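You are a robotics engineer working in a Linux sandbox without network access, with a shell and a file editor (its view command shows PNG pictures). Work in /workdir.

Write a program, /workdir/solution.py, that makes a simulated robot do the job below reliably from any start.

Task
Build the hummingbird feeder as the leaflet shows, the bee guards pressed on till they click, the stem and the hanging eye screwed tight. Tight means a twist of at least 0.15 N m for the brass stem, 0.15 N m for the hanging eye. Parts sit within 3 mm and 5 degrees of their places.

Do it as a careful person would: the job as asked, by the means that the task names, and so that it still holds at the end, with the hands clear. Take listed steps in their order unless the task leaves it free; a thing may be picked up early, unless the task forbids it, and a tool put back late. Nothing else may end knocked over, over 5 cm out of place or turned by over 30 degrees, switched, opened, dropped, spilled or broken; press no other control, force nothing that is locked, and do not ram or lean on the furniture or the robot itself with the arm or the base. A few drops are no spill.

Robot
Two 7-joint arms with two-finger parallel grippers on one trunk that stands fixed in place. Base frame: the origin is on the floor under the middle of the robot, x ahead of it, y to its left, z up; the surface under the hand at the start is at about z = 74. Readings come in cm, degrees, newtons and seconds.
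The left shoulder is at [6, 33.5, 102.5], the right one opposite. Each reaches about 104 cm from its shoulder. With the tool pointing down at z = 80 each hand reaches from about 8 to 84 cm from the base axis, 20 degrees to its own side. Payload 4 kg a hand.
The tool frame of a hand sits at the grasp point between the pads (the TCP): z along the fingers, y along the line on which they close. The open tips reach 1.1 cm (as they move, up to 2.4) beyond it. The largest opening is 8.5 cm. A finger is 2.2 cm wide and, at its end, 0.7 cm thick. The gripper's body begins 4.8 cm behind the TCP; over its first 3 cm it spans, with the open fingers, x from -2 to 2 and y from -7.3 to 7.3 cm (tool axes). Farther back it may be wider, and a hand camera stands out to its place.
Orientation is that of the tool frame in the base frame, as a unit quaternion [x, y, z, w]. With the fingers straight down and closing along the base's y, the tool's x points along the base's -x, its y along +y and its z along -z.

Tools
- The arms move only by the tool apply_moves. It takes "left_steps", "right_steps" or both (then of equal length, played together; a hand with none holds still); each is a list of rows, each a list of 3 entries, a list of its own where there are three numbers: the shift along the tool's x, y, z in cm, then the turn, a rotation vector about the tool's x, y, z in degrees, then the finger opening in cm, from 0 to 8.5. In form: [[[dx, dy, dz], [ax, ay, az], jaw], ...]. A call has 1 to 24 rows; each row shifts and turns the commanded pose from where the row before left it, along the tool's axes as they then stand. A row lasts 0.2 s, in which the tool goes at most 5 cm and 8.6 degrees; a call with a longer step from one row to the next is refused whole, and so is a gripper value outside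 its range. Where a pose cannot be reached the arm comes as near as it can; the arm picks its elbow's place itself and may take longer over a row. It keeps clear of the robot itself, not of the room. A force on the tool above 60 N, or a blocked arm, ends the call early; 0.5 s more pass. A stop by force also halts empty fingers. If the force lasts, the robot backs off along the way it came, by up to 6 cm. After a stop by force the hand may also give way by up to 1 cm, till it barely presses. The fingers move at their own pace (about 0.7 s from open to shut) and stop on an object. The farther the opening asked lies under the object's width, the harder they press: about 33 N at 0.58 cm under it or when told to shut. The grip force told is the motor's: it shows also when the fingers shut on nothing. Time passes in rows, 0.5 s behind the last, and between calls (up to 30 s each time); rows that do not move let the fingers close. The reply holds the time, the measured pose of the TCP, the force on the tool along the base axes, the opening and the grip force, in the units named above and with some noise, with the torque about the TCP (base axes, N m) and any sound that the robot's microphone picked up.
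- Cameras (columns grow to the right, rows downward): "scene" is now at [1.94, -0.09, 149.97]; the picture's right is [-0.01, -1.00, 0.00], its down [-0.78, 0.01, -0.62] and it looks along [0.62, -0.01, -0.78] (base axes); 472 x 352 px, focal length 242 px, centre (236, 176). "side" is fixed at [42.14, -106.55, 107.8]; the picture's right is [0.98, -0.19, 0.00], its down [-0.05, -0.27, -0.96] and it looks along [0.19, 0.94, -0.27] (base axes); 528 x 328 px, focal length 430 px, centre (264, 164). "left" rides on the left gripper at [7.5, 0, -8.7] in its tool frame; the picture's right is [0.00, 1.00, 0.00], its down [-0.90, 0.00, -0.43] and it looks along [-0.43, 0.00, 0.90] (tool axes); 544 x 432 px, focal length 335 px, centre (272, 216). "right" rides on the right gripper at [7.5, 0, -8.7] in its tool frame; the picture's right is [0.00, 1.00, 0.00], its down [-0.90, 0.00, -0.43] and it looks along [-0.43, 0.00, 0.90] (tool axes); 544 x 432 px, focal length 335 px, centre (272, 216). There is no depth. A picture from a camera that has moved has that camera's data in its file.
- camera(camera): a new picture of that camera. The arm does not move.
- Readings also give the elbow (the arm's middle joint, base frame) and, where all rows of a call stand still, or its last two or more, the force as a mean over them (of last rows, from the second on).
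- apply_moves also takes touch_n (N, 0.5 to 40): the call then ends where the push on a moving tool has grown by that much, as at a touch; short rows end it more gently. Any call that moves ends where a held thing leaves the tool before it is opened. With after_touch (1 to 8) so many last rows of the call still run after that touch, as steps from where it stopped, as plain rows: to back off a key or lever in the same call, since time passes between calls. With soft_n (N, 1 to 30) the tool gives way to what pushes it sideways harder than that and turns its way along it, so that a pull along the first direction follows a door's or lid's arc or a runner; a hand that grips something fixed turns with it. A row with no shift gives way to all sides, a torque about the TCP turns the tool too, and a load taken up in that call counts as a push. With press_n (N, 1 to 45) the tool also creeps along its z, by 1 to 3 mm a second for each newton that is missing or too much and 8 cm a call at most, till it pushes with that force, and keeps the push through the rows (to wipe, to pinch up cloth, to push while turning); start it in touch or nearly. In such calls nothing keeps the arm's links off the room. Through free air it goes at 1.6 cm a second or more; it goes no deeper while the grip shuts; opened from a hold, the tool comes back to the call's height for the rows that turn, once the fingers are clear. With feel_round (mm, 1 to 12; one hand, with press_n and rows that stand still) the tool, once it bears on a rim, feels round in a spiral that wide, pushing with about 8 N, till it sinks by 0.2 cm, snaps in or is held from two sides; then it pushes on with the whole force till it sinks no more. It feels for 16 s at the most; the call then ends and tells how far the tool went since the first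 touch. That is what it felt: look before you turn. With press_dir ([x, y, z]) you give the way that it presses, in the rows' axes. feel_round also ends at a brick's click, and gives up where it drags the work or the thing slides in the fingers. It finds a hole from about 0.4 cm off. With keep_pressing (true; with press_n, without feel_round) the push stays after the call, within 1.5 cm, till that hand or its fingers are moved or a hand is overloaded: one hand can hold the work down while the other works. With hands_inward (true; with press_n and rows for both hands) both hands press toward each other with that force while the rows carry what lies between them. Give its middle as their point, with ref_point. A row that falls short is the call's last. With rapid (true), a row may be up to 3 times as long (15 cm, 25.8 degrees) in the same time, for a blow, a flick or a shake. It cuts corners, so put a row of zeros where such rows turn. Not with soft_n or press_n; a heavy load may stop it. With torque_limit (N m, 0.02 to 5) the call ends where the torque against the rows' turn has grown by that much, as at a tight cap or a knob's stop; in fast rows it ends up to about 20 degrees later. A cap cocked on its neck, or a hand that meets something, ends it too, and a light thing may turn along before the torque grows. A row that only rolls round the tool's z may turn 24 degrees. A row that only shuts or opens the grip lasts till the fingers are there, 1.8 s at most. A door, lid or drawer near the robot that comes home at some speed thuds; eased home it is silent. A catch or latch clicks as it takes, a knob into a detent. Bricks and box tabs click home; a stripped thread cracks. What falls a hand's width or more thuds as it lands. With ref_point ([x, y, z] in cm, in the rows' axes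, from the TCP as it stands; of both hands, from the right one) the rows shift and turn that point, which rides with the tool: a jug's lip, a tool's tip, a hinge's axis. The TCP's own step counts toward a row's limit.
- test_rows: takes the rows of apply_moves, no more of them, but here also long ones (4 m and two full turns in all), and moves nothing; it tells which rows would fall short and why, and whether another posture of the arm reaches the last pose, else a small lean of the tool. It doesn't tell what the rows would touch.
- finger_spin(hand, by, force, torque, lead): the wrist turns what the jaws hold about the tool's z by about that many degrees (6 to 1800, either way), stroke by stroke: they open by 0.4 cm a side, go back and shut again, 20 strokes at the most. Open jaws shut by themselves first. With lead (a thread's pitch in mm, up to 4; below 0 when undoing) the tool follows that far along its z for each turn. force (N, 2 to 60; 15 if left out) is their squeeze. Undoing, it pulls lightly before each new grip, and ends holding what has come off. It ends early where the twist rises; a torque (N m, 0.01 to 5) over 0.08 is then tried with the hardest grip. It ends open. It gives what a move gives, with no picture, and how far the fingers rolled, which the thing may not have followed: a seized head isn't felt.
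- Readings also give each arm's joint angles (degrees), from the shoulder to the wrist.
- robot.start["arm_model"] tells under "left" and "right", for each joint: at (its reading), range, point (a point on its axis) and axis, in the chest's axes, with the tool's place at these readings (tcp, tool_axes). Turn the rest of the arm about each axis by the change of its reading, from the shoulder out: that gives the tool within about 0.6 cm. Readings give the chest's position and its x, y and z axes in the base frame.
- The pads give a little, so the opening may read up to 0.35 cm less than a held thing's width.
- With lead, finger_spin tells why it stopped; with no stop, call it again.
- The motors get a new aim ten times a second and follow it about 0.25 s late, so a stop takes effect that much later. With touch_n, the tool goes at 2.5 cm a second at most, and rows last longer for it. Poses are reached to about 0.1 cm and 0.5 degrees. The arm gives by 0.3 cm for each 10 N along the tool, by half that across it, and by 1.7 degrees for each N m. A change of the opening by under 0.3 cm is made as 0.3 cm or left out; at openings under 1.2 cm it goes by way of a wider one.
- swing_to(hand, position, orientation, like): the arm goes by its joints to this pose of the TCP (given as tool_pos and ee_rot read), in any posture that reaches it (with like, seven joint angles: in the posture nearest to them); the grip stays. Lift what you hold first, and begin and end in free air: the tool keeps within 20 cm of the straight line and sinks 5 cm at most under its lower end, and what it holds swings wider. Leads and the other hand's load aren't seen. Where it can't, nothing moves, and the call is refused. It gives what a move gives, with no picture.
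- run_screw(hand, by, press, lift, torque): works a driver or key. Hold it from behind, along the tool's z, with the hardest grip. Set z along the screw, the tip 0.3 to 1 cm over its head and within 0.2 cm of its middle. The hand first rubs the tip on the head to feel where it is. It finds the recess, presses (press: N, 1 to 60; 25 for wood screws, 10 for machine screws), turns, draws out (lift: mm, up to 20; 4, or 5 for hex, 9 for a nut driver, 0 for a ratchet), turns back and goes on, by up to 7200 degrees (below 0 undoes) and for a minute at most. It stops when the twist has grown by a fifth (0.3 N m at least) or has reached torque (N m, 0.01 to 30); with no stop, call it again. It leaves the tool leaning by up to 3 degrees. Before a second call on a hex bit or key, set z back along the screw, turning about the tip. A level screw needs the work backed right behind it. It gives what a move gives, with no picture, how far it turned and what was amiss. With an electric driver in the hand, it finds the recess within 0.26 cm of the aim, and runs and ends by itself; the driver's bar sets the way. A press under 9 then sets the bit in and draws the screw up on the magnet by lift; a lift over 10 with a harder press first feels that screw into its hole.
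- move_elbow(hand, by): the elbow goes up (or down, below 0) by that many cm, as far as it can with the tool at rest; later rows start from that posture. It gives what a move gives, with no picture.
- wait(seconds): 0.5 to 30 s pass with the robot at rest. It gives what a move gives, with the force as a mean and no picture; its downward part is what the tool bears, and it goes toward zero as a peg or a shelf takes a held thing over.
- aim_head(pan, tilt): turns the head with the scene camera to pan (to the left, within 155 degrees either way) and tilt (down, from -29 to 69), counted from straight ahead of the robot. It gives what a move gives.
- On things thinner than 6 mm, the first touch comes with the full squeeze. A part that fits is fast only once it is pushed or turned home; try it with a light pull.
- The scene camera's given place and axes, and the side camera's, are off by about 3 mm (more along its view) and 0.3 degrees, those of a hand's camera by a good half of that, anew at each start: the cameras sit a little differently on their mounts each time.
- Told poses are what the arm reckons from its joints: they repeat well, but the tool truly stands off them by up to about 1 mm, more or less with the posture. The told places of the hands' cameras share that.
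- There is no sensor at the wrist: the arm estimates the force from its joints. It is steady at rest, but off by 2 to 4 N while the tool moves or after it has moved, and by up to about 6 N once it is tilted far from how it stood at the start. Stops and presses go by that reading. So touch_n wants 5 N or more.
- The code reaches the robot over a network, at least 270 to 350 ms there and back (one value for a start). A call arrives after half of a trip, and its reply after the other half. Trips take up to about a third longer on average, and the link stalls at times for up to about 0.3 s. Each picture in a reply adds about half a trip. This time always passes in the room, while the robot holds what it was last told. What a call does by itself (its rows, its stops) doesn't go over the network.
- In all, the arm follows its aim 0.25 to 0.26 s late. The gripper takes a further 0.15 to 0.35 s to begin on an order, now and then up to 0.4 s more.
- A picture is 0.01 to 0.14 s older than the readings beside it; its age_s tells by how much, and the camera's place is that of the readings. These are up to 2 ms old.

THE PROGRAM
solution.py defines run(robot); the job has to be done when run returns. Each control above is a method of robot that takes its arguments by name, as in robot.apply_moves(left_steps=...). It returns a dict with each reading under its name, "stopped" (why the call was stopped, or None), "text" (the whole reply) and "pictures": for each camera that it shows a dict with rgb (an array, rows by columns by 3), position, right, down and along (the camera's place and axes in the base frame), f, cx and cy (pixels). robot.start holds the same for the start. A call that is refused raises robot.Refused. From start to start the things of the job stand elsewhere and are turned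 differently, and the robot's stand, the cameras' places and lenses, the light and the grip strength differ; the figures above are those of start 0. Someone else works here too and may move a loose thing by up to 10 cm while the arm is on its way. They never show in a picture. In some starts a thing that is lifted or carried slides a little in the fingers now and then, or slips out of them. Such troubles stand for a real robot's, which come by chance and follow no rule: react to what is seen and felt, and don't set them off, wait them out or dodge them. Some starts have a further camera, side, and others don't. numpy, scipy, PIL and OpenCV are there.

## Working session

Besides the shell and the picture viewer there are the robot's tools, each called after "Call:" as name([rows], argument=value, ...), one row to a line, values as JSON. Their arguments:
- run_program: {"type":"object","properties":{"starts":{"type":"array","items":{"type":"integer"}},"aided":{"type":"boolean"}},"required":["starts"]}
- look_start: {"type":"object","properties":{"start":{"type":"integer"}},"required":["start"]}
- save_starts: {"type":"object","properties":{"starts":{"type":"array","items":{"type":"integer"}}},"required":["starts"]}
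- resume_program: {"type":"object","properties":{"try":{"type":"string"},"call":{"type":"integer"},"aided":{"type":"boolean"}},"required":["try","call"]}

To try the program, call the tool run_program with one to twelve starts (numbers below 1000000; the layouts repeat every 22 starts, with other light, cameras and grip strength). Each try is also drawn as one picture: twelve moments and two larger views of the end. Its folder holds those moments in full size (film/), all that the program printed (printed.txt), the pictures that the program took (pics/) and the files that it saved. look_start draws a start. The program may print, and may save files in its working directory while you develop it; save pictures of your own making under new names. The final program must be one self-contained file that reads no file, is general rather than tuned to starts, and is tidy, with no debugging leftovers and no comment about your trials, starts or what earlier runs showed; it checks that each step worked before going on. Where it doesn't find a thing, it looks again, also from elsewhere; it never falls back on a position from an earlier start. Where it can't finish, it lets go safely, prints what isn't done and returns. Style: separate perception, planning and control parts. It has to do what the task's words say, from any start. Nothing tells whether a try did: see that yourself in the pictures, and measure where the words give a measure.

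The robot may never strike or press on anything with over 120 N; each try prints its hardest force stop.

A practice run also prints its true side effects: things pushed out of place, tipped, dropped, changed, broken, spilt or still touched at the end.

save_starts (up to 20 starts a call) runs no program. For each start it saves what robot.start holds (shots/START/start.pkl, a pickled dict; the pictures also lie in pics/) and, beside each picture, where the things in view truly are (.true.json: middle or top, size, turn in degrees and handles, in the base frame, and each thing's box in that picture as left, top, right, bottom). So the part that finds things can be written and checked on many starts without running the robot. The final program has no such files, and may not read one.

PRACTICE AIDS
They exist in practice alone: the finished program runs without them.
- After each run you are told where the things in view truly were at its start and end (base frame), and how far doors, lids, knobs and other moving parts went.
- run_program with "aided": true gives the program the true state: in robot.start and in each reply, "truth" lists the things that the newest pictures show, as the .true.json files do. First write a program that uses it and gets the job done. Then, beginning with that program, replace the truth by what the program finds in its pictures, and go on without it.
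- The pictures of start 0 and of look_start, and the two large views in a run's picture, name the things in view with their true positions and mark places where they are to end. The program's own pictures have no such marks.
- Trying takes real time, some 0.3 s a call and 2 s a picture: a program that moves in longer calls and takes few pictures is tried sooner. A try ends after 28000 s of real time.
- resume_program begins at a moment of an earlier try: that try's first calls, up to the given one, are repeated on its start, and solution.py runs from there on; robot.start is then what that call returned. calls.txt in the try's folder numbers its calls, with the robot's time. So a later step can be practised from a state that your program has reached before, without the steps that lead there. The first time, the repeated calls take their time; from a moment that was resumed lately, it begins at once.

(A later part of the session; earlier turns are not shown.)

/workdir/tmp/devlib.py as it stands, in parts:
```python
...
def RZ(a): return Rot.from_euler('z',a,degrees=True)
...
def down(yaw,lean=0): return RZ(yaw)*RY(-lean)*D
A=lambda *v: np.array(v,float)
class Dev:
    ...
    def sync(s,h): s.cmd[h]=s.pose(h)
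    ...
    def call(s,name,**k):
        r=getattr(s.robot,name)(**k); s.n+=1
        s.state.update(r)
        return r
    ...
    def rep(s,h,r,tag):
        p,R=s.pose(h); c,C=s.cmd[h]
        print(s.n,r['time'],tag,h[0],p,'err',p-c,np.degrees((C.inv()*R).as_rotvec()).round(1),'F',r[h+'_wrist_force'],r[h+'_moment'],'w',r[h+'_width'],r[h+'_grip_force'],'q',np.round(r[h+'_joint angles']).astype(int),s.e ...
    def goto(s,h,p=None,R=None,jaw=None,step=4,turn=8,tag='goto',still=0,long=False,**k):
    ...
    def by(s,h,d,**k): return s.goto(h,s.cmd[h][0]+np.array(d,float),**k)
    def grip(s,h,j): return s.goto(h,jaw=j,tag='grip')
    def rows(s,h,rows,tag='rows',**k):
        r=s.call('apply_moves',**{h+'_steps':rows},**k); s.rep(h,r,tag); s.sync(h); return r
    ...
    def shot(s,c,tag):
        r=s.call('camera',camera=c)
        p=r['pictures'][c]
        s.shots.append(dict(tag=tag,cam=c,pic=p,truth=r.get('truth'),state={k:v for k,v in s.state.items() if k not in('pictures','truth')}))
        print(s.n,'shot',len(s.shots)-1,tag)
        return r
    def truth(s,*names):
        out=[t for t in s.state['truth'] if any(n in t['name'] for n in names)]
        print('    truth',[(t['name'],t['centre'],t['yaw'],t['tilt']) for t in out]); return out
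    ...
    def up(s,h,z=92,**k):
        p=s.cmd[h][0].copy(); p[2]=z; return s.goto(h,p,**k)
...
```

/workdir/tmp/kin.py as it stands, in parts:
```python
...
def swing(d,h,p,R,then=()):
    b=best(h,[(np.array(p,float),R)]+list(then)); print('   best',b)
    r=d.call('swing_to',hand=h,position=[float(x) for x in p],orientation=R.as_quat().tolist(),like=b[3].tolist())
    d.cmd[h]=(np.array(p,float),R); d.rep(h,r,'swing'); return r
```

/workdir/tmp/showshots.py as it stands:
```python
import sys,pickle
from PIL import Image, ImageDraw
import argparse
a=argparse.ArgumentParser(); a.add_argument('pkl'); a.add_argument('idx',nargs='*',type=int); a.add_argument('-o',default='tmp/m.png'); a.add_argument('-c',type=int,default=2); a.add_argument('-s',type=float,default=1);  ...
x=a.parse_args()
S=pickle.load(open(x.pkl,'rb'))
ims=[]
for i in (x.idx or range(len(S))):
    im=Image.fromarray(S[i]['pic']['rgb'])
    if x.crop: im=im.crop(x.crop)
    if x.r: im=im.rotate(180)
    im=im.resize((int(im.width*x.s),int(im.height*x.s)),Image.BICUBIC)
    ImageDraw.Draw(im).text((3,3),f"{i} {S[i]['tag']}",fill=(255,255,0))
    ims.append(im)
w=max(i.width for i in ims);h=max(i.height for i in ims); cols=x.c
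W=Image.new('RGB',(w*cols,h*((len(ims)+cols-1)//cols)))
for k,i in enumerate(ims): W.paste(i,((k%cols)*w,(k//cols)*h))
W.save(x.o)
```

```bash
cd /workdir; cat > tmp/lay.py <<'E'
import json,glob,numpy as np,pickle
def things(s):
    T={}
    for f in glob.glob(f'shots/{s}/pics/*.true.json'):
        for t in json.load(open(f))['things']: T[(t['name'],tuple(t['centre']))]=t
    return list(T.values())
if __name__=='__main__':
  for s in range(24):
    T=things(s); out=[]
    def dist(t,h=None):
        c=np.array(t['centre'][:2]); return min(np.linalg.norm(c-[6,33.3]),np.linalg.norm(c-[6,-33.3]))
    for n in ['dish','ring','cover','moat','stem','eye']:
        for t in T:
            if n in t['name']:
                c=np.array(t['centre'][:2]); az=np.degrees(np.arctan2(c[1]-33.3,c[0]-6))
                e=''
                if n=='stem': e='/%d'%((t['yaw']-az+180)%360-180)
                if n=='eye': e='/%d'%((t['yaw']-90-az+180)%360-180)
                out.append(f"{n} {dist(t):.0f}{e}")
    fl=sorted(round(dist(t)) for t in T if 'flower' in t['name']); g=sorted(round(dist(t)) for t in T if 'guard' in t['name'])
    print(s,' '.join(out),fl,g, [t['centre'][:2] for t in T if 'dish' in t['name']])
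E
python3 tmp/lay.py; python3 - <<E
import json
print({k:v for k,v in json.load(open('shots/0/pics/000_scene.true.json')).items() if k!='things'})
E
```

```text
0 dish 69 ring 60 cover 57 moat 33 stem 40/-29 eye 38/131 [43, 46, 48, 62, 81] [41, 45, 60, 64, 69] [[68.1, -3.5]]
1 dish 63 ring 64 cover 65 moat 47 stem 43/5 eye 72/51 [37, 44, 45, 52, 69] [46, 50, 62, 74, 78] [[63.4, 6.6]]
2 dish 65 ring 60 cover 56 moat 43 stem 54/-99 eye 55/-33 [38, 41, 44, 53, 55] [33, 37, 77, 77, 78] [[62.1, -1.2]]
3 dish 63 ring 57 cover 76 moat 78 stem 39/112 eye 36/-89 [43, 54, 56, 60, 75] [41, 57, 63, 68, 73] [[63.0, 7.0]]
4 dish 47 ring 63 cover 57 moat 44 stem 34/100 eye 44/-174 [43, 46, 55, 69, 73] [38, 54, 61, 79, 79] [[47.2, 10.0]]
5 dish 62 ring 49 cover 71 moat 69 stem 65/113 eye 64/-100 [47, 49, 49, 55, 57] [42, 45, 51, 60, 81] [[65.9, 19.1]]
6 dish 49 ring 64 cover 70 moat 77 stem 44/-91 eye 61/120 [41, 46, 51, 52, 57] [38, 46, 62, 62, 77] [[45.9, 5.1]]
7 dish 58 ring 56 cover 68 moat 79 stem 81/-70 eye 58/155 [31, 42, 47, 72, 76] [56, 57, 57, 65, 72] [[59.6, 10.9]]
8 dish 54 ring 74 cover 68 moat 41 stem 90/-10 eye 59/159 [42, 49, 67, 81, 86] [51, 53, 54, 63, 71] [[49.5, -0.9]]
9 dish 72 ring 52 cover 73 moat 79 stem 51/109 eye 83/-131 [47, 48, 49, 59, 59] [40, 52, 62, 64, 74] [[73.2, 8.1]]
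10 dish 46 ring 51 cover 66 moat 56 stem 58/-37 eye 68/-84 [32, 40, 41, 57, 81] [46, 51, 65, 79, 86] [[44.4, -8.4]]
11 dish 52 ring 45 cover 65 moat 80 stem 64/57 eye 78/17 [45, 46, 64, 70, 73] [38, 42, 45, 53, 64] [[52.4, -10.2]]
12 dish 72 ring 51 cover 63 moat 80 stem 40/-26 eye 67/131 [33, 42, 49, 52, 55] [33, 54, 56, 64, 82] [[70.1, -0.1]]
13 dish 61 ring 57 cover 60 moat 58 stem 75/118 eye 37/37 [32, 44, 68, 69, 76] [45, 57, 62, 74, 84] [[61.3, -7.8]]
14 dish 68 ring 43 cover 67 moat 68 stem 52/175 eye 65/57 [49, 52, 52, 64, 65] [54, 59, 73, 78, 84] [[69.9, 8.8]]
15 dish 59 ring 54 cover 58 moat 50 stem 27/133 eye 72/-134 [51, 53, 71, 71, 75] [35, 47, 59, 67, 67] [[55.4, -0.3]]
16 dish 61 ring 63 cover 67 moat 35 stem 42/-92 eye 43/-72 [43, 45, 53, 60, 70] [49, 59, 63, 69, 84] [[62.9, 11.0]]
17 dish 70 ring 55 cover 70 moat 76 stem 68/174 eye 57/-152 [56, 60, 65, 75, 89] [46, 48, 55, 65] [[69.2, 3.4]]
18 dish 64 ring 45 cover 67 moat 70 stem 77/-11 eye 82/-125 [40, 49, 50, 52, 79] [41, 45, 51, 60, 61] [[66.3, 10.9]]
19 dish 69 ring 52 cover 44 moat 84 stem 61/-63 eye 51/116 [53, 56, 58, 65, 72] [44, 59, 61, 66, 71] [[72.3, 13.1]]
20 dish 48 ring 49 cover 69 moat 75 stem 60/9 eye 52/-150 [36, 46, 51, 53, 75] [41, 48, 56, 61, 65] [[46.0, -6.0]]
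21 dish 66 ring 38 cover 66 moat 87 stem 67/71 eye 49/-103 [49, 56, 64, 72, 80] [39, 39, 42, 43, 44] [[63.0, 0.0]]
22 dish 69 ring 60 cover 57 moat 33 stem 40/-29 eye 38/131 [43, 46, 48, 62, 81] [41, 45, 60, 64, 69] [[68.1, -3.5]]
23 dish 63 ring 64 cover 65 moat 47 stem 43/5 eye 72/51 [37, 44, 45, 52, 69] [46, 50, 62, 74, 78] [[63.4, 6.6]]
{'time_s': 0.0}
```

View /workdir/runs/010_start0/film.png

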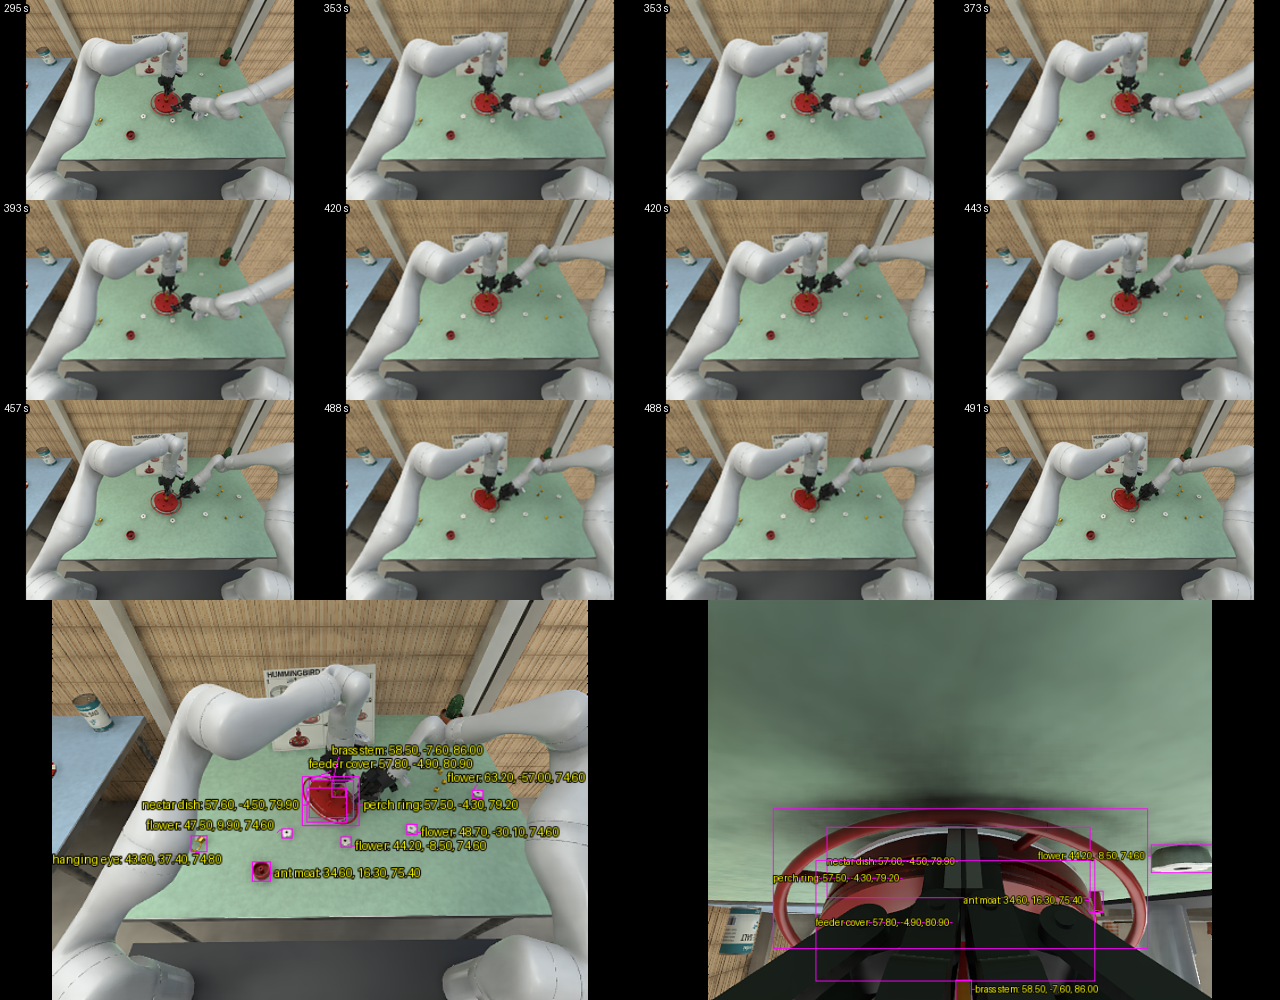

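```bash
cd /workdir; cat >> tmp/kin.py <<'E'
Z=[[0,0,0],[0,0,0]]
def arc(d,h,c,ang,n,still=0,**k):
    """turn tool about vertical through c by ang (deg, + = clockwise from above)"""
    p,R=d.cmd[h]; rows=[]; Q=RZ(-ang/n)
    for i in range(n):
        p2=c+Q.apply(p-c); R2=Q*R
        rows.append([R.inv().apply(p2-p).tolist(),np.degrees((R.inv()*R2).as_rotvec()).tolist(),d.jaw[h]]); p,R=p2,R2
    r=d.call('apply_moves',**{h+'_steps':rows+[Z+[d.jaw[h]]]*still},**k); d.cmd[h]=(p,R); d.rep(h,r,'arc')
    if r['stopped']: d.sync(h)
    return r
E
cat tmp/devlib.py tmp/kin.py > solution.py; cat >> solution.py <<'E'
def rel(d):
    T={t['name']:t for t in d.state['truth']}
    return 'dish',T['nectar dish']['yaw'],'stem',T['brass stem']['yaw'],'rel',T['brass stem']['yaw']-T['nectar dish']['yaw'],T['nectar dish']['centre']
def main(d):
    h='left'; C=A(57.3,-5.1,0)
    d.grip(h,3.6); d.up(h,98)
    g='right'; a=np.radians(-76); u=A(np.cos(a),np.sin(a),0); R=down(104,35)
    P=C+u*5.3+[0,0,77.75]-R.apply([1.1,0,2.4])
    d.up(g,95,jaw=0)
    swing(d,g,P+[0,0,6],R,[(P,R)]); d.shot(g,'pre'); 
    d.goto(g,P+[0,0,1]); d.by(g,[0,0,-1.5],step=0.2,touch_n=5)
    d.rows(g,[Z+[0]]*6,press_n=20,press_dir=R.inv().apply([0,0,-1]).tolist(),keep_pressing=True); print(rel(d))
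    R=down(-46,25); N=C+[0,0,80.05]; P=N-R.apply([0.1,0,1.9])
    swing(d,h,P-R.apply([0,0,7]),R,[(P,R)])
    d.goto(h,P,step=1); d.shot(g,'nut'); d.shot(h,'nut'); d.grip(h,0); print(rel(d))
    for k in range(12):
        arc(d,h,C,6,3,3); print(rel(d),d.state['right_wrist_force'])
    d.shot(g,'tight'); d.grip(h,3.6); print(rel(d)); d.by(h,d.cmd[h][1].apply([0,0,-7])); d.up(h,100); d.sync(g); d.up(g,92); print(rel(d)); d.shot('scene','done')
E
```

```text
(no output)
```

Call:
resume_program(try="007_start0", call=100, aided=true)

```text
start 0: the program ran to its end; ended at 416 s after 31 calls; force stops 0; side effects: none; picture: runs/011_start0/film.png
truly, at the start (base frame, cm): nectar dish middle [68.1, -3.5, 77.2], turned 57.0 degrees; perch ring middle [65.4, 23.5, 74.8], turned -76.0 degrees; feeder cover middle [63.2, -29.7, 75.4], turned -166.0 degrees; flower middle [47.5, 9.9, 74.6], turned 104.0 degrees; flower middle [86.9, -34.9, 74.6], turned 130.0 degrees; flower middle [63.2, -57.0, 74.6], turned 154.0 degrees; flower middle [44.2, -8.5, 74.6], turned 125.0 degrees; flower middle [48.7, -30.1, 74.6], turned -152.0 degrees; ant moat middle [34.6, 16.3, 75.4], turned 140.0 degrees; bee guard middle [73.7, -46.7, 74.8], turned 88.0 degrees; bee guard middle [46.8, -52.6, 74.8], turned 72.0 degrees; bee guard middle [68.8, -46.7, 74.8], turned 77.0 degrees; bee guard middle [65.1, -42.8, 74.8], turned -21.0 degrees; bee guard middle [46.0, -42.7, 74.8], turned 141.0 degrees; brass stem middle [42.9, 18.3, 75.0], turned -52.0 degrees; hanging eye middle [43.8, 37.4, 74.8], turned -132.0 degrees
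truly, at the end (base frame, cm): nectar dish middle [57.5, -5.1, 77.2], turned 39.0 degrees; perch ring middle [57.5, -5.2, 76.3], turned -93.0 degrees; feeder cover middle [57.6, -5.0, 78.3], turned 177.0 degrees; flower middle [47.5, 9.9, 74.6], turned 104.0 degrees; flower middle [86.9, -34.9, 74.6], turned 130.0 degrees; flower middle [63.2, -57.0, 74.6], turned 154.0 degrees; flower middle [44.2, -8.5, 74.6], turned 125.0 degrees; flower middle [48.7, -30.1, 74.6], turned -152.0 degrees; ant moat middle [34.6, 16.3, 75.4], turned 140.0 degrees; bee guard middle [73.7, -46.7, 74.8], turned 88.0 degrees; bee guard middle [46.8, -52.6, 74.8], turned 72.0 degrees; bee guard middle [68.8, -46.7, 74.8], turned 77.0 degrees; bee guard middle [65.1, -42.8, 74.8], turned -21.0 degrees; bee guard middle [46.0, -42.7, 74.8], turned 141.0 degrees; brass stem middle [57.5, -5.1, 84.1], turned 61.0 degrees; hanging eye middle [43.8, 37.4, 74.8], turned -132.0 degrees
.2]
20 399.7 arc l [57.21 -4.27 81.81] err [-0.07  0.12 -0.  ] [ -6.1   0.1 -12.5] F [1.6, 3.7, -0.9] [-0.18, -0.39, -0.12] w 2.51 32.3 q [  -6   89 -100   85   92   75  175] 
('dish', 39.0, 'stem', 61.0, 'rel', 22.0, [57.5, -5.1, 77.2]) [-3.0, -3.1, 19.3]
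21 401.7 arc l [57.22 -4.28 81.81] err [-0.13  0.11 -0.  ] [ -8.7   0.1 -17.9] F [1.9, 3.5, -1.1] [-0.18, -0.36, -0.13] w 2.51 32.8 q [  -6   89 -100   85   92   75  175] 
('dish', 39.0, 'stem', 61.0, 'rel', 22.0, [57.5, -5.1, 77.2]) [-2.9, -3.0, 19.3]
22 403.8 arc l [57.22 -4.28 81.81] err [-0.2   0.12 -0.  ] [-11.1   0.  -23.3] F [2.0, 3.7, -0.8] [-0.19, -0.37, -0.16] w 2.51 33.2 q [  -6   89 -100   85   92   75  175] 
('dish', 39.0, 'stem', 61.0, 'rel', 22.0, [57.5, -5.1, 77.2]) [-2.9, -3.3, 19.3]
23 405.8 arc l [57.22 -4.28 81.81] err [-0.28  0.14 -0.  ] [-13.7   0.1 -28.8] F [1.7, 3.4, -1.0] [-0.21, -0.42, -0.13] w 2.51 33.0 q [  -6   89 -100   85   92   75  175] 
('dish', 39.0, 'stem', 61.0, 'rel', 22.0, [57.5, -5.1, 77.2]) [-3.0, -3.9, 21.0]
24 407.9 arc l [57.23 -4.28 81.81] err [-0.34  0.16 -0.  ] [-16.2   0.1 -34.2] F [1.9, 3.6, -1.2] [-0.23, -0.39, -0.15] w 2.51 33.1 q [  -6   89 -100   85   92   75  175] 
('dish', 39.0, 'stem', 61.0, 'rel', 22.0, [57.5, -5.1, 77.2]) [-3.0, -3.9, 21.0]
25 409.9 arc l [57.23 -4.28 81.81] err [-0.4   0.19 -0.  ] [-18.7   0.1 -39.7] F [2.0, 3.5, -1.2] [-0.23, -0.39, -0.12] w 2.51 32.8 q [  -6   89 -100   85   92   75  175] 
('dish', 39.0, 'stem', 61.0, 'rel', 22.0, [57.5, -5.1, 77.2]) [-3.0, -3.7, 21.0]
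26 shot 3 tight
27 411.9 grip l [57.06 -4.49 81.78] err [-0.57 -0.02 -0.03] [-18.4   0.  -39.6] F [-0.6, 0.3, -1.8] [-0.11, -0.25, -0.1] w 3.63 0.1 q [  -6   89 -100   85   92   75  175] 
('dish', 39.0, 'stem', 61.0, 'rel', 22.0, [57.5, -5.1, 77.2])
28 413.1 goto l [56.23 -1.6  88.18] err [-2.79  0.26  0.02] [-18.6  -0.1 -39.5] F [0.3, -0.2, -1.4] [-0.11, -0.35, -0.14] w 3.63 0.0 q [  -8   86 -107   86   89   82  175] 
29 414.4 goto l [56.33 -1.48 91.93] err [ 0.1   0.12 -8.07] [ 0.4  0.  -0.6] F [-1.1, 0.9, -1.5] [-0.21, -0.45, -0.1] w 3.63 0.1 q [  -6   86 -115   84   90   90  175] left hand out of reach, approached as far as the arm can: row 2 (row 2: joint 7 at its end (1 is at the shoulder); short by 4.1 cm and 0.0 degrees)
30 415.8 goto r [ 58.77 -10.71  90.86] err [-0.12 -0.03 -1.14] [-0.4  0.4  0.3] F [1.3, 0.3, -0.7] [-0.07, 0.1, 0.15] w 0.0 25.7 q [-12  51 -35  74  -9  63 -84] 
('dish', 39.0, 'stem', 61.0, 'rel', 22.0, [57.5, -5.1, 77.2])
31 shot 4 done
```

```bash
cd /workdir; cut -c1-260 runs/011_start0/printed.txt;  python3 tmp/showshots.py runs/011_start0/shots.pkl -r -c 3
```

```text
1 354.6 grip l [57.3  -5.06 88.1 ] err [ 0.    0.   -0.01] [0. 0. 0.] F [-0.5, -0.4, -0.5] [-0.06, -0.05, 0.04] w 3.6 0.0 q [34 54 -8 51  7 76 21] 
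2 356.1 goto l [57.24 -5.09 98.05] err [-0.06 -0.03  0.05] [0.1 0.1 0.1] F [0.5, 0.0, 0.0] [-0.14, 0.0, -0.03] w 3.6 0.1 q [34 52 -8 38  7 92 22] 
3 358.0 goto r [ 49.61 -11.2   95.01] err [-0.02 -0.03  0.01] [-0.1  0.  -0.2] F [-2.1, 0.0, -0.2] [0.06, -0.25, -0.22] w 0.0 25.8 q [-37  39 -75 134 132  27  78] 
   best (np.float64(25.0), np.float64(51.781082290293455), np.float64(30.0), array([-13.63,  54.1 , -37.54,  76.81,  -6.36,  57.68, -83.65]))
4 367.2 swing r [ 58.67 -10.67  86.38] err [-0.03  0.03  0.03] [-0.   0.2 -0. ] F [-0.1, -0.3, -0.2] [0.2, 0.09, -0.05] w 0.0 26.6 q [-13  54 -35  76  -8  58 -82] 
5 shot 0 pre
6 368.9 goto r [ 58.61 -10.64  81.33] err [-0.09  0.06 -0.02] [-0.2  0.1 -0.2] F [-1.2, -1.1, -0.1] [0.17, -0.15, 0.03] w 0.0 25.8 q [-12  59 -34  78  -8  53 -79] 
7 371.2 goto r [ 58.72 -10.68  80.39] err [0.02 0.02 0.54] [-0.1  0.1 -0. ] F [-0.8, -1.9, 1.9] [0.31, 0.03, -0.08] w 0.0 23.2 q [-12  60 -34  78  -8  52 -79] stopped in row 7 (right hand): the force on the tool changed by as much as was asked; the commanded p
8 373.2 rows r [ 58.76 -10.67  80.37] err [ 0.06  0.03 -0.02] [ 0.1 -0.1 -0.3] F [-5.1, -3.7, 19.6] [0.34, 0.18, -0.05] w 0.0 23.2 q [-12  60 -34  77  -8  52 -78] 
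('dish', 39.0, 'stem', 76.0, 'rel', 37.0, [57.4, -5.1, 77.2])
   best (np.float64(24.25), np.float64(27.526893060248767), np.float64(35.0), array([  2.67,  44.68, -51.61,  96.57,  55.39,  36.6 , 147.47]))
9 380.5 swing l [54.75 -2.44 88.16] err [-0.    0.02  0.  ] [ 0.1 -0.2  0.1] F [0.7, 0.7, -0.6] [0.07, -0.24, -0.22] w 3.6 0.1 q [  3  46 -51  96  56  36 148] 
10 382.9 goto l [56.81 -4.58 81.73] err [ 0.    0.01 -0.08] [ 0.1 -0.2  0.1] F [-0.5, 1.2, 0.5] [-0.06, -0.37, -0.11] w 3.6 0.1 q [  9  53 -44  92  62  31 144] 
11 shot 1 nut
12 shot 2 nut
13 385.5 grip l [56.9 -4.4 81.8] err [ 0.09  0.19 -0.01] [-0.3 -0.1 -0. ] F [0.8, 3.1, 0.6] [-0.01, -0.44, -0.04] w 2.61 32.6 q [  9  53 -44  93  62  31 143] 
('dish', 39.0, 'stem', 76.0, 'rel', 37.0, [57.5, -5.0, 77.2])
14 387.5 arc l [56.98 -4.37 81.8 ] err [ 0.12  0.17 -0.01] [-0.3  0.2 -0.1] F [0.3, 2.5, 1.0] [0.04, -0.63, -0.02] w 2.61 33.0 q [  6  55 -48  91  61  33 153] 
('dish', 39.0, 'stem', 70.0, 'rel', 31.0, [57.5, -5.0, 77.2]) [-3.0, -2.9, 18.8]
15 389.6 arc l [57.04 -4.34 81.81] err [ 0.12  0.16 -0.  ] [-0.4  0.1 -0.4] F [0.6, 3.5, 1.0] [-0.19, -0.33, -0.02] w 2.61 32.9 q [  3  57 -52  90  60  34 161] 
('dish', 39.0, 'stem', 64.0, 'rel', 25.0, [57.5, -5.0, 77.2]) [-3.2, -3.1, 19.0]
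16 391.6 arc l [57.14 -4.32 81.79] err [ 0.15  0.14 -0.02] [-0.3 -0.  -0.2] F [1.7, 1.5, -0.3] [0.07, -0.61, 0.04] w 2.57 32.5 q [  0  60 -56  89  59  37 171] 
('dish', 39.0, 'stem', 63.0, 'rel', 24.0, [57.5, -5.0, 77.2]) [-3.3, -3.1, 19.0]
17 393.7 arc l [57.18 -4.27 81.79] err [ 0.12  0.16 -0.02] [-0.5  0.2 -0.3] F [2.2, 2.2, 0.1] [0.13, -0.49, -0.02] w 2.51 32.2 q [ -4  67 -67  86  66  46 175] 
('dish', 39.0, 'stem', 63.0, 'rel', 24.0, [57.5, -5.0, 77.2]) [-3.1, -3.2, 18.9]
18 395.7 arc l [57.2  -4.26 81.81] err [ 0.07  0.15 -0.  ] [-1.1  0.2 -1.6] F [1.5, 4.2, -1.1] [-0.14, -0.29, -0.1] w 2.51 32.9 q [  -6   89 -100   85   92   75  175] 
('dish', 39.0, 'stem', 61.0, 'rel', 22.0, [57.5, -5.1, 77.2]) [-3.0, -3.0, 19.4]
19 397.7 arc l [57.21 -4.26 81.81] err [ 0.01  0.13 -0.  ] [-3.6  0.1 -7. ] F [1.6, 3.8, -0.8] [-0.15, -0.37, -0.11] w 2.51 32.7 q [  -6   89 -100   85   92   75  175] 
('dish', 39.0, 'stem', 61.0, 'rel', 22.0, [57.5, -5.1, 77.2]) [-2.9, -3.0, 19.2]
20 399.7 arc l [57.21 -4.27 81.81] err [-0.07  0.12 -0.  ] [ -6.1   0.1 -12.5] F [1.6, 3.7, -0.9] [-0.18, -0.39, -0.12] w 2.51 32.3 q [  -6   89 -100   85   92   75  175] 
('dish', 39.0, 'stem', 61.0, 'rel', 22.0, [57.5, -5.1, 77.2]) [-3.0, -3.1, 19.3]
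21 401.7 arc l [57.22 -4.28 81.81] err [-0.13  0.11 -0.  ] [ -8.7   0.1 -17.9] F [1.9, 3.5, -1.1] [-0.18, -0.36, -0.13] w 2.51 32.8 q [  -6   89 -100   85   92   75  175] 
('dish', 39.0, 'stem', 61.0, 'rel', 22.0, [57.5, -5.1, 77.2]) [-2.9, -3.0, 19.3]
22 403.8 arc l [57.22 -4.28 81.81] err [-0.2   0.12 -0.  ] [-11.1   0.  -23.3] F [2.0, 3.7, -0.8] [-0.19, -0.37, -0.16] w 2.51 33.2 q [  -6   89 -100   85   92   75  175] 
('dish', 39.0, 'stem', 61.0, 'rel', 22.0, [57.5, -5.1, 77.2]) [-2.9, -3.3, 19.3]
23 405.8 arc l [57.22 -4.28 81.81] err [-0.28  0.14 -0.  ] [-13.7   0.1 -28.8] F [1.7, 3.4, -1.0] [-0.21, -0.42, -0.13] w 2.51 33.0 q [  -6   89 -100   85   92   75  175] 
('dish', 39.0, 'stem', 61.0, 'rel', 22.0, [57.5, -5.1, 77.2]) [-3.0, -3.9, 21.0]
24 407.9 arc l [57.23 -4.28 81.81] err [-0.34  0.16 -0.  ] [-16.2   0.1 -34.2] F [1.9, 3.6, -1.2] [-0.23, -0.39, -0.15] w 2.51 33.1 q [  -6   89 -100   85   92   75  175] 
('dish', 39.0, 'stem', 61.0, 'rel', 22.0, [57.5, -5.1, 77.2]) [-3.0, -3.9, 21.0]
25 409.9 arc l [57.23 -4.28 81.81] err [-0.4   0.19 -0.  ] [-18.7   0.1 -39.7] F [2.0, 3.5, -1.2] [-0.23, -0.39, -0.12] w 2.51 32.8 q [  -6   89 -100   85   92   75  175] 
('dish', 39.0, 'stem', 61.0, 'rel', 22.0, [57.5, -5.1, 77.2]) [-3.0, -3.7, 21.0]
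26 shot 3 tight
27 411.9 grip l [57.06 -4.49 81.78] err [-0.57 -0.02 -0.03] [-18.4   0.  -39.6] F [-0.6, 0.3, -1.8] [-0.11, -0.25, -0.1] w 3.63 0.1 q [  -6   89 -100   85   92   75  175] 
('dish', 39.0, 'stem', 61.0, 'rel', 22.0, [57.5, -5.1, 77.2])
28 413.1 goto l [56.23 -1.6  88.18] err [-2.79  0.26  0.02] [-18.6  -0.1 -39.5] F [0.3, -0.2, -1.4] [-0.11, -0.35, -0.14] w 3.63 0.0 q [  -8   86 -107   86   89   82  175] 
29 414.4 goto l [56.33 -1.48 91.93] err [ 0.1   0.12 -8.07] [ 0.4  0.  -0.6] F [-1.1, 0.9, -1.5] [-0.21, -0.45, -0.1] w 3.63 0.1 q [  -6   86 -115   84   90   90  175] left hand out of reach, approached as far as the arm can: row 2 (row 2: joint 7 at its end (
30 415.8 goto r [ 58.77 -10.71  90.86] err [-0.12 -0.03 -1.14] [-0.4  0.4  0.3] F [1.3, 0.3, -0.7] [-0.07, 0.1, 0.15] w 0.0 25.7 q [-12  51 -35  74  -9  63 -84] 
('dish', 39.0, 'stem', 61.0, 'rel', 22.0, [57.5, -5.1, 77.2])
31 shot 4 done
```

View /workdir/tmp/m.png

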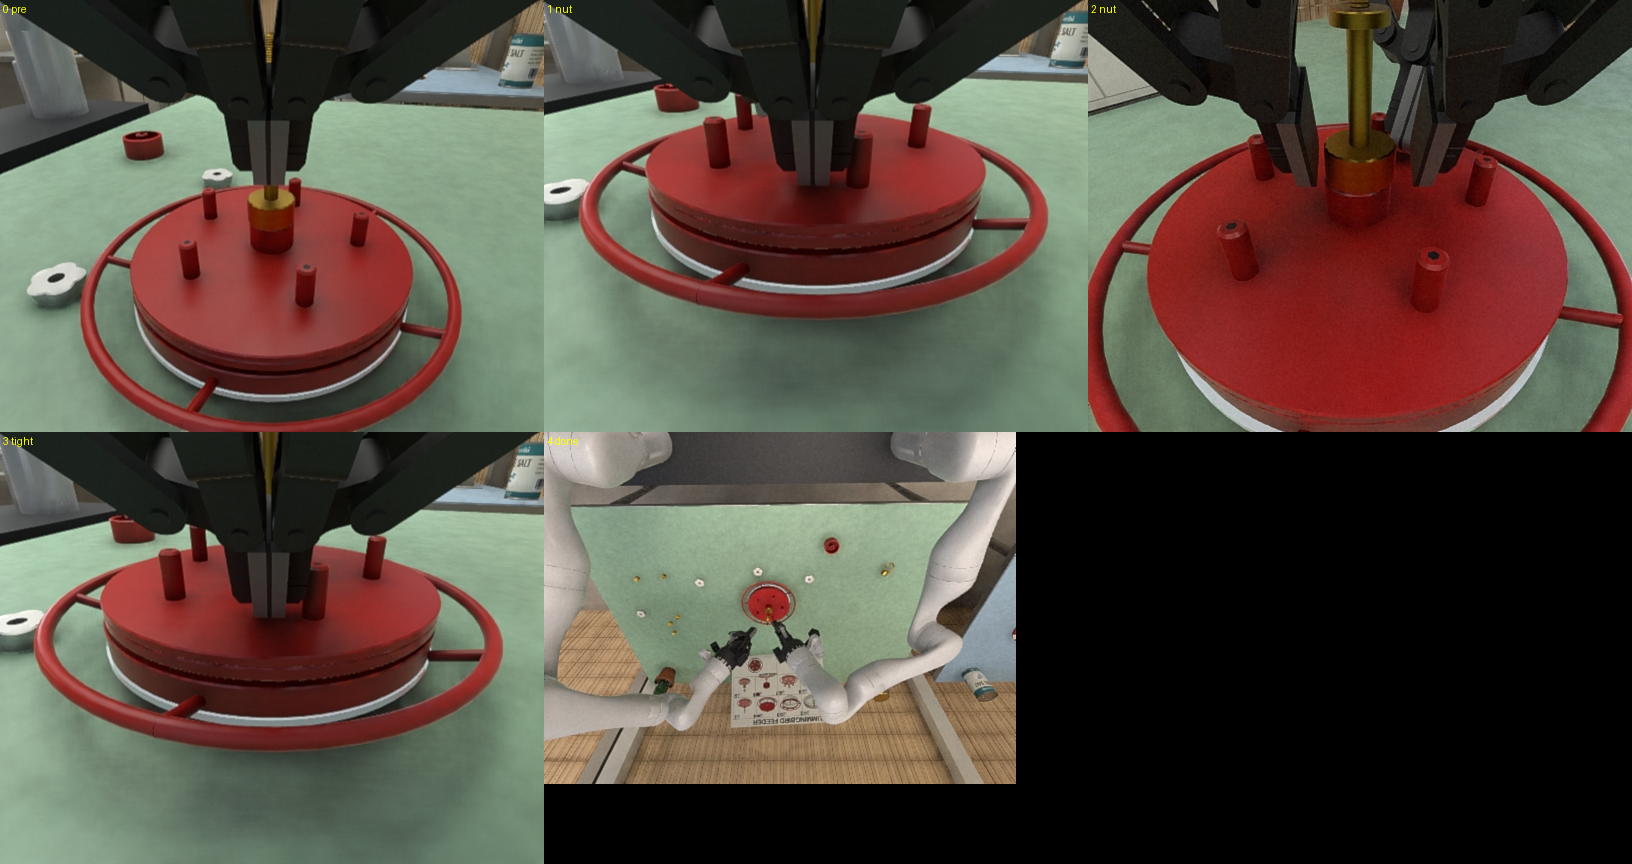

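```bash
cd /workdir; cat tmp/devlib.py tmp/kin.py > solution.py; cat >> solution.py <<'E'
def rel(d):
    T={t['name']:t for t in d.state['truth']}
    return T['nectar dish']['yaw'],(T['brass stem']['yaw']-T['nectar dish']['yaw']+180)%360-180
def main(d):
    h='left'; C=A(57.3,-5.1,0)
    d.grip(h,3.2)
    d.rows(h,[[[0,0,0],[0,0,-20],3.2]]*9)
    d.goto(h,C+[0,0,86.7],step=1); d.grip(h,0)
    for F in(3,6,9,12,15):
        M=[];L=[]
        for k in range(14):
            r=d.call('apply_moves',left_steps=[[[0,0,0],[0,0,2],0]]*2+[Z+[0]]*3,press_n=F); M.append(r['left_moment'][2]); L.append((*rel(d),r['left_width']))
        print(F,np.mean(M).round(3),M,r['left_tool_pos'],r['left_wrist_force']); print('   ',' '.join('%d/%d/%.2f'%l for l in L))
    d.sync(h); d.grip(h,3.2); print(rel(d))
E
```

```text
(no output)
```

Call:
resume_program(try="007_start0", call=100, aided=true)

```text
start 0: the program ran to its end; ended at 491 s after 75 calls; force stops 0; side effects: none; picture: runs/012_start0/film.png
truly, at the start (base frame, cm): nectar dish middle [68.1, -3.5, 77.2], turned 57.0 degrees; perch ring middle [65.4, 23.5, 74.8], turned -76.0 degrees; feeder cover middle [63.2, -29.7, 75.4], turned -166.0 degrees; flower middle [47.5, 9.9, 74.6], turned 104.0 degrees; flower middle [86.9, -34.9, 74.6], turned 130.0 degrees; flower middle [63.2, -57.0, 74.6], turned 154.0 degrees; flower middle [44.2, -8.5, 74.6], turned 125.0 degrees; flower middle [48.7, -30.1, 74.6], turned -152.0 degrees; ant moat middle [34.6, 16.3, 75.4], turned 140.0 degrees; bee guard middle [73.7, -46.7, 74.8], turned 88.0 degrees; bee guard middle [46.8, -52.6, 74.8], turned 72.0 degrees; bee guard middle [68.8, -46.7, 74.8], turned 77.0 degrees; bee guard middle [65.1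, -42.8, 74.8], turned -21.0 degrees; bee guard middle [46.0, -42.7, 74.8], turned 141.0 degrees; brass stem middle [42.9, 18.3, 75.0], turned -52.0 degrees; hanging eye middle [43.8, 37.4, 74.8], turned -132.0 degrees
truly, at the end (base frame, cm): nectar dish middle [57.5, -5.3, 77.2], turned -131.0 degrees; perch ring middle [57.4, -5.2, 76.3], turned 97.0 degrees; feeder cover middle [57.5, -5.3, 78.3], turned 6.0 degrees; flower middle [47.5, 9.9, 74.6], turned 104.0 degrees; flower middle [86.9, -34.9, 74.6], turned 130.0 degrees; flower middle [63.2, -57.0, 74.6], turned 154.0 degrees; flower middle [44.2, -8.5, 74.6], turned 125.0 degrees; flower middle [48.7, -30.1, 74.6], turned -152.0 degrees; ant moat middle [34.6, 16.3, 75.4], turned 140.0 degrees; bee guard middle [73.7, -46.7, 74.8], turned 88.0 degrees; bee guard middle [46.8, -52.6, 74.8], turned 72.0 degrees; bee guard middle [68.8, -46.7, 74.8], turned 77.0 degrees; bee guard middle [65.1, -42.8, 74.8], turned -21.0 degrees; bee guard middle [46.0, -42.7, 74.8], turned 141.0 degrees; brass stem middle [57.5, -5.3, 84.1], turned -118.0 degrees; hanging eye middle [43.8, 37.4, 74.8], turned -132.0 degrees
1 354.6 grip l [57.3  -5.06 88.1 ] err [ 0.    0.   -0.01] [0. 0. 0.] F [-0.5, -0.4, -0.5] [-0.06, -0.05, 0.04] w 3.2 0.0 q [34 54 -8 51  7 76 21] 
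2 358.3 rows l [57.33 -5.04 88.08] err [ 0.03  0.02 -0.03] [ -0.2  -0.1 179.7] F [0.2, 0.8, 0.6] [-0.25, 0.04, -0.18] w 3.2 0.1 q [  56   62   57   52  -47   86 -134] 
3 359.6 goto l [57.31 -5.15 86.66] err [ 0.01 -0.05 -0.04] [0.1 0.1 0.3] F [-0.7, -0.4, 1.5] [0.0, -0.25, -0.02] w 3.2 0.1 q [  56   62   57   53  -47   85 -133] 
4 361.2 grip l [57.33 -5.14 86.71] err [ 0.03 -0.04  0.01] [0.1 0.1 0.3] F [-0.7, -0.2, 1.7] [0.0, -0.27, -0.04] w 1.72 32.6 q [  56   62   57   53  -47   85 -133] 
3 0.066 [0.08, 0.06, 0.09, 0.07, 0.11, 0.16, 0.2, 0.09, -0.01, 0.02, -0.05, 0.01, 0.0, 0.09] [57.25, -5.1, 86.68] [-2.0, 0.7, 2.1]
    37/35/1.72 35/32/1.72 32/31/1.72 29/31/1.72 25/30/1.72 22/30/1.72 19/29/1.72 15/29/1.72 11/29/1.75 8/28/1.75 4/28/1.75 1/27/1.75 -3/27/1.75 -7/27/1.75
6 0.039 [0.18, 0.22, 0.17, 0.13, 0.06, -0.11, -0.01, -0.02, -0.01, -0.07, -0.04, -0.05, 0.0, 0.09] [57.35, -5.19, 86.67] [-0.4, 0.5, 6.0]
    -10/26/1.75 -14/26/1.75 -17/25/1.75 -21/26/1.75 -23/24/1.75 -27/24/1.75 -31/24/1.75 -34/23/1.75 -38/23/1.75 -42/23/1.75 -46/23/1.75 -49/23/1.75 -53/22/1.75 -57/22/1.75
9 0.145 [0.08, 0.13, 0.05, 0.09, 0.09, 0.1, 0.18, 0.23, 0.21, 0.17, 0.25, 0.1, 0.18, 0.17] [57.44, -5.23, 86.54] [-1.5, -0.1, 9.4]
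    -61/23/1.75 -63/21/1.75 -67/21/1.75 -70/20/1.75 -74/20/1.75 -77/19/1.75 -81/20/1.75 -84/19/1.75 -88/19/1.75 -91/19/1.75 -94/18/1.75 -97/19/1.75 -98/19/1.75 -98/18/1.82
12 0.174 [0.07, -0.04, 0.05, 0.19, 0.22, 0.17, 0.2, 0.23, 0.24, 0.23, 0.15, 0.24, 0.18, 0.3] [57.46, -5.26, 86.37] [0.2, 0.1, 11.3]
    -98/18/1.82 -98/18/1.75 -98/18/1.75 -98/18/1.72 -99/17/1.72 -102/17/1.72 -106/17/1.75 -109/17/1.75 -113/17/1.75 -116/16/1.75 -119/16/1.75 -123/16/1.75 -126/15/1.75 -130/15/1.75
15 0.136 [0.26, 0.25, 0.25, 0.12, 0.06, 0.12, 0.21, 0.33, 0.14, 0.05, 0.04, -0.03, -0.02, 0.13] [57.48, -5.28, 85.74] [-1.4, 0.7, 15.6]
    -130/15/1.75 -130/15/1.75 -130/14/1.75 -130/14/1.75 -130/14/1.75 -130/14/1.72 -130/14/1.72 -131/14/1.75 -131/14/1.75 -131/14/1.75 -131/14/1.75 -131/14/1.75 -131/14/1.75 -131/13/1.72
75 490.9 grip l [57.47 -5.28 85.74] err [-0.01  0.    0.  ] [ 0.  -0.   0.1] F [-1.1, 0.1, 1.7] [-0.12, -0.11, -0.01] w 3.2 0.0 q [ 34  55  -6  53   6  72 120] 
(-131.0, 13.0)
```

```bash
cd /workdir; cut -c1-260 runs/012_start0/printed.txt
```

```text
1 354.6 grip l [57.3  -5.06 88.1 ] err [ 0.    0.   -0.01] [0. 0. 0.] F [-0.5, -0.4, -0.5] [-0.06, -0.05, 0.04] w 3.2 0.0 q [34 54 -8 51  7 76 21] 
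2 358.3 rows l [57.33 -5.04 88.08] err [ 0.03  0.02 -0.03] [ -0.2  -0.1 179.7] F [0.2, 0.8, 0.6] [-0.25, 0.04, -0.18] w 3.2 0.1 q [  56   62   57   52  -47   86 -134] 
3 359.6 goto l [57.31 -5.15 86.66] err [ 0.01 -0.05 -0.04] [0.1 0.1 0.3] F [-0.7, -0.4, 1.5] [0.0, -0.25, -0.02] w 3.2 0.1 q [  56   62   57   53  -47   85 -133] 
4 361.2 grip l [57.33 -5.14 86.71] err [ 0.03 -0.04  0.01] [0.1 0.1 0.3] F [-0.7, -0.2, 1.7] [0.0, -0.27, -0.04] w 1.72 32.6 q [  56   62   57   53  -47   85 -133] 
3 0.066 [0.08, 0.06, 0.09, 0.07, 0.11, 0.16, 0.2, 0.09, -0.01, 0.02, -0.05, 0.01, 0.0, 0.09] [57.25, -5.1, 86.68] [-2.0, 0.7, 2.1]
    37/35/1.72 35/32/1.72 32/31/1.72 29/31/1.72 25/30/1.72 22/30/1.72 19/29/1.72 15/29/1.72 11/29/1.75 8/28/1.75 4/28/1.75 1/27/1.75 -3/27/1.75 -7/27/1.75
6 0.039 [0.18, 0.22, 0.17, 0.13, 0.06, -0.11, -0.01, -0.02, -0.01, -0.07, -0.04, -0.05, 0.0, 0.09] [57.35, -5.19, 86.67] [-0.4, 0.5, 6.0]
    -10/26/1.75 -14/26/1.75 -17/25/1.75 -21/26/1.75 -23/24/1.75 -27/24/1.75 -31/24/1.75 -34/23/1.75 -38/23/1.75 -42/23/1.75 -46/23/1.75 -49/23/1.75 -53/22/1.75 -57/22/1.75
9 0.145 [0.08, 0.13, 0.05, 0.09, 0.09, 0.1, 0.18, 0.23, 0.21, 0.17, 0.25, 0.1, 0.18, 0.17] [57.44, -5.23, 86.54] [-1.5, -0.1, 9.4]
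    -61/23/1.75 -63/21/1.75 -67/21/1.75 -70/20/1.75 -74/20/1.75 -77/19/1.75 -81/20/1.75 -84/19/1.75 -88/19/1.75 -91/19/1.75 -94/18/1.75 -97/19/1.75 -98/19/1.75 -98/18/1.82
12 0.174 [0.07, -0.04, 0.05, 0.19, 0.22, 0.17, 0.2, 0.23, 0.24, 0.23, 0.15, 0.24, 0.18, 0.3] [57.46, -5.26, 86.37] [0.2, 0.1, 11.3]
    -98/18/1.82 -98/18/1.75 -98/18/1.75 -98/18/1.72 -99/17/1.72 -102/17/1.72 -106/17/1.75 -109/17/1.75 -113/17/1.75 -116/16/1.75 -119/16/1.75 -123/16/1.75 -126/15/1.75 -130/15/1.75
15 0.136 [0.26, 0.25, 0.25, 0.12, 0.06, 0.12, 0.21, 0.33, 0.14, 0.05, 0.04, -0.03, -0.02, 0.13] [57.48, -5.28, 85.74] [-1.4, 0.7, 15.6]
    -130/15/1.75 -130/15/1.75 -130/14/1.75 -130/14/1.75 -130/14/1.75 -130/14/1.72 -130/14/1.72 -131/14/1.75 -131/14/1.75 -131/14/1.75 -131/14/1.75 -131/14/1.75 -131/14/1.75 -131/13/1.72
75 490.9 grip l [57.47 -5.28 85.74] err [-0.01  0.    0.  ] [ 0.  -0.   0.1] F [-1.1, 0.1, 1.7] [-0.12, -0.11, -0.01] w 3.2 0.0 q [ 34  55  -6  53   6  72 120] 
(-131.0, 13.0)
```

```bash
cd /workdir; cat tmp/devlib.py tmp/kin.py > solution.py; cat >> solution.py <<'E'
def rel(d):
    T={t['name']:t for t in d.state['truth']}
    return T['nectar dish']['yaw'],(T['brass stem']['yaw']-T['nectar dish']['yaw']+180)%360-180
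def main(d):
    h='left'; C=A(57.3,-5.1,0)
    d.grip(h,3.6); d.up(h,98)
    g='right'; a=np.radians(-95); u=A(np.cos(a),np.sin(a),0); R=down(85,35)
    P=C+u*5.6+[0,0,77.75]-R.apply([1.1,0,2.4])
    d.up(g,95,jaw=0)
    swing(d,g,P+[0,0,6],R,[(P,R)])
    d.goto(g,P+[0,0,1]); d.by(g,[0,0,-1.5],step=0.2,touch_n=5)
    d.rows(g,[Z+[0]]*6,press_n=20,press_dir=R.inv().apply([0,0,-1]).tolist(),keep_pressing=True); print(rel(d))
    R=down(125,-25); N=C+[0.1,0.1,80.2]; P=N-R.apply([-0.1,0,1.9])
    swing(d,h,P-R.apply([0,0,7]),R,[(P,R),(C+RZ(-80).apply(P-C),RZ(-80)*R)])
    d.goto(h,P,step=1); d.shot(g,'nut'); d.shot(h,'nut'); d.grip(h,0); print(rel(d))
    for k in range(16):
        arc(d,h,N,5,2,3); print(rel(d))
    d.shot(g,'tight'); d.grip(h,3.6); print(rel(d)); d.by(h,d.cmd[h][1].apply([0,0,-7])); d.up(h,100); d.sync(g); d.up(g,92); print(rel(d)); d.truth('dish','cover')
E
```

```text
(no output)
```

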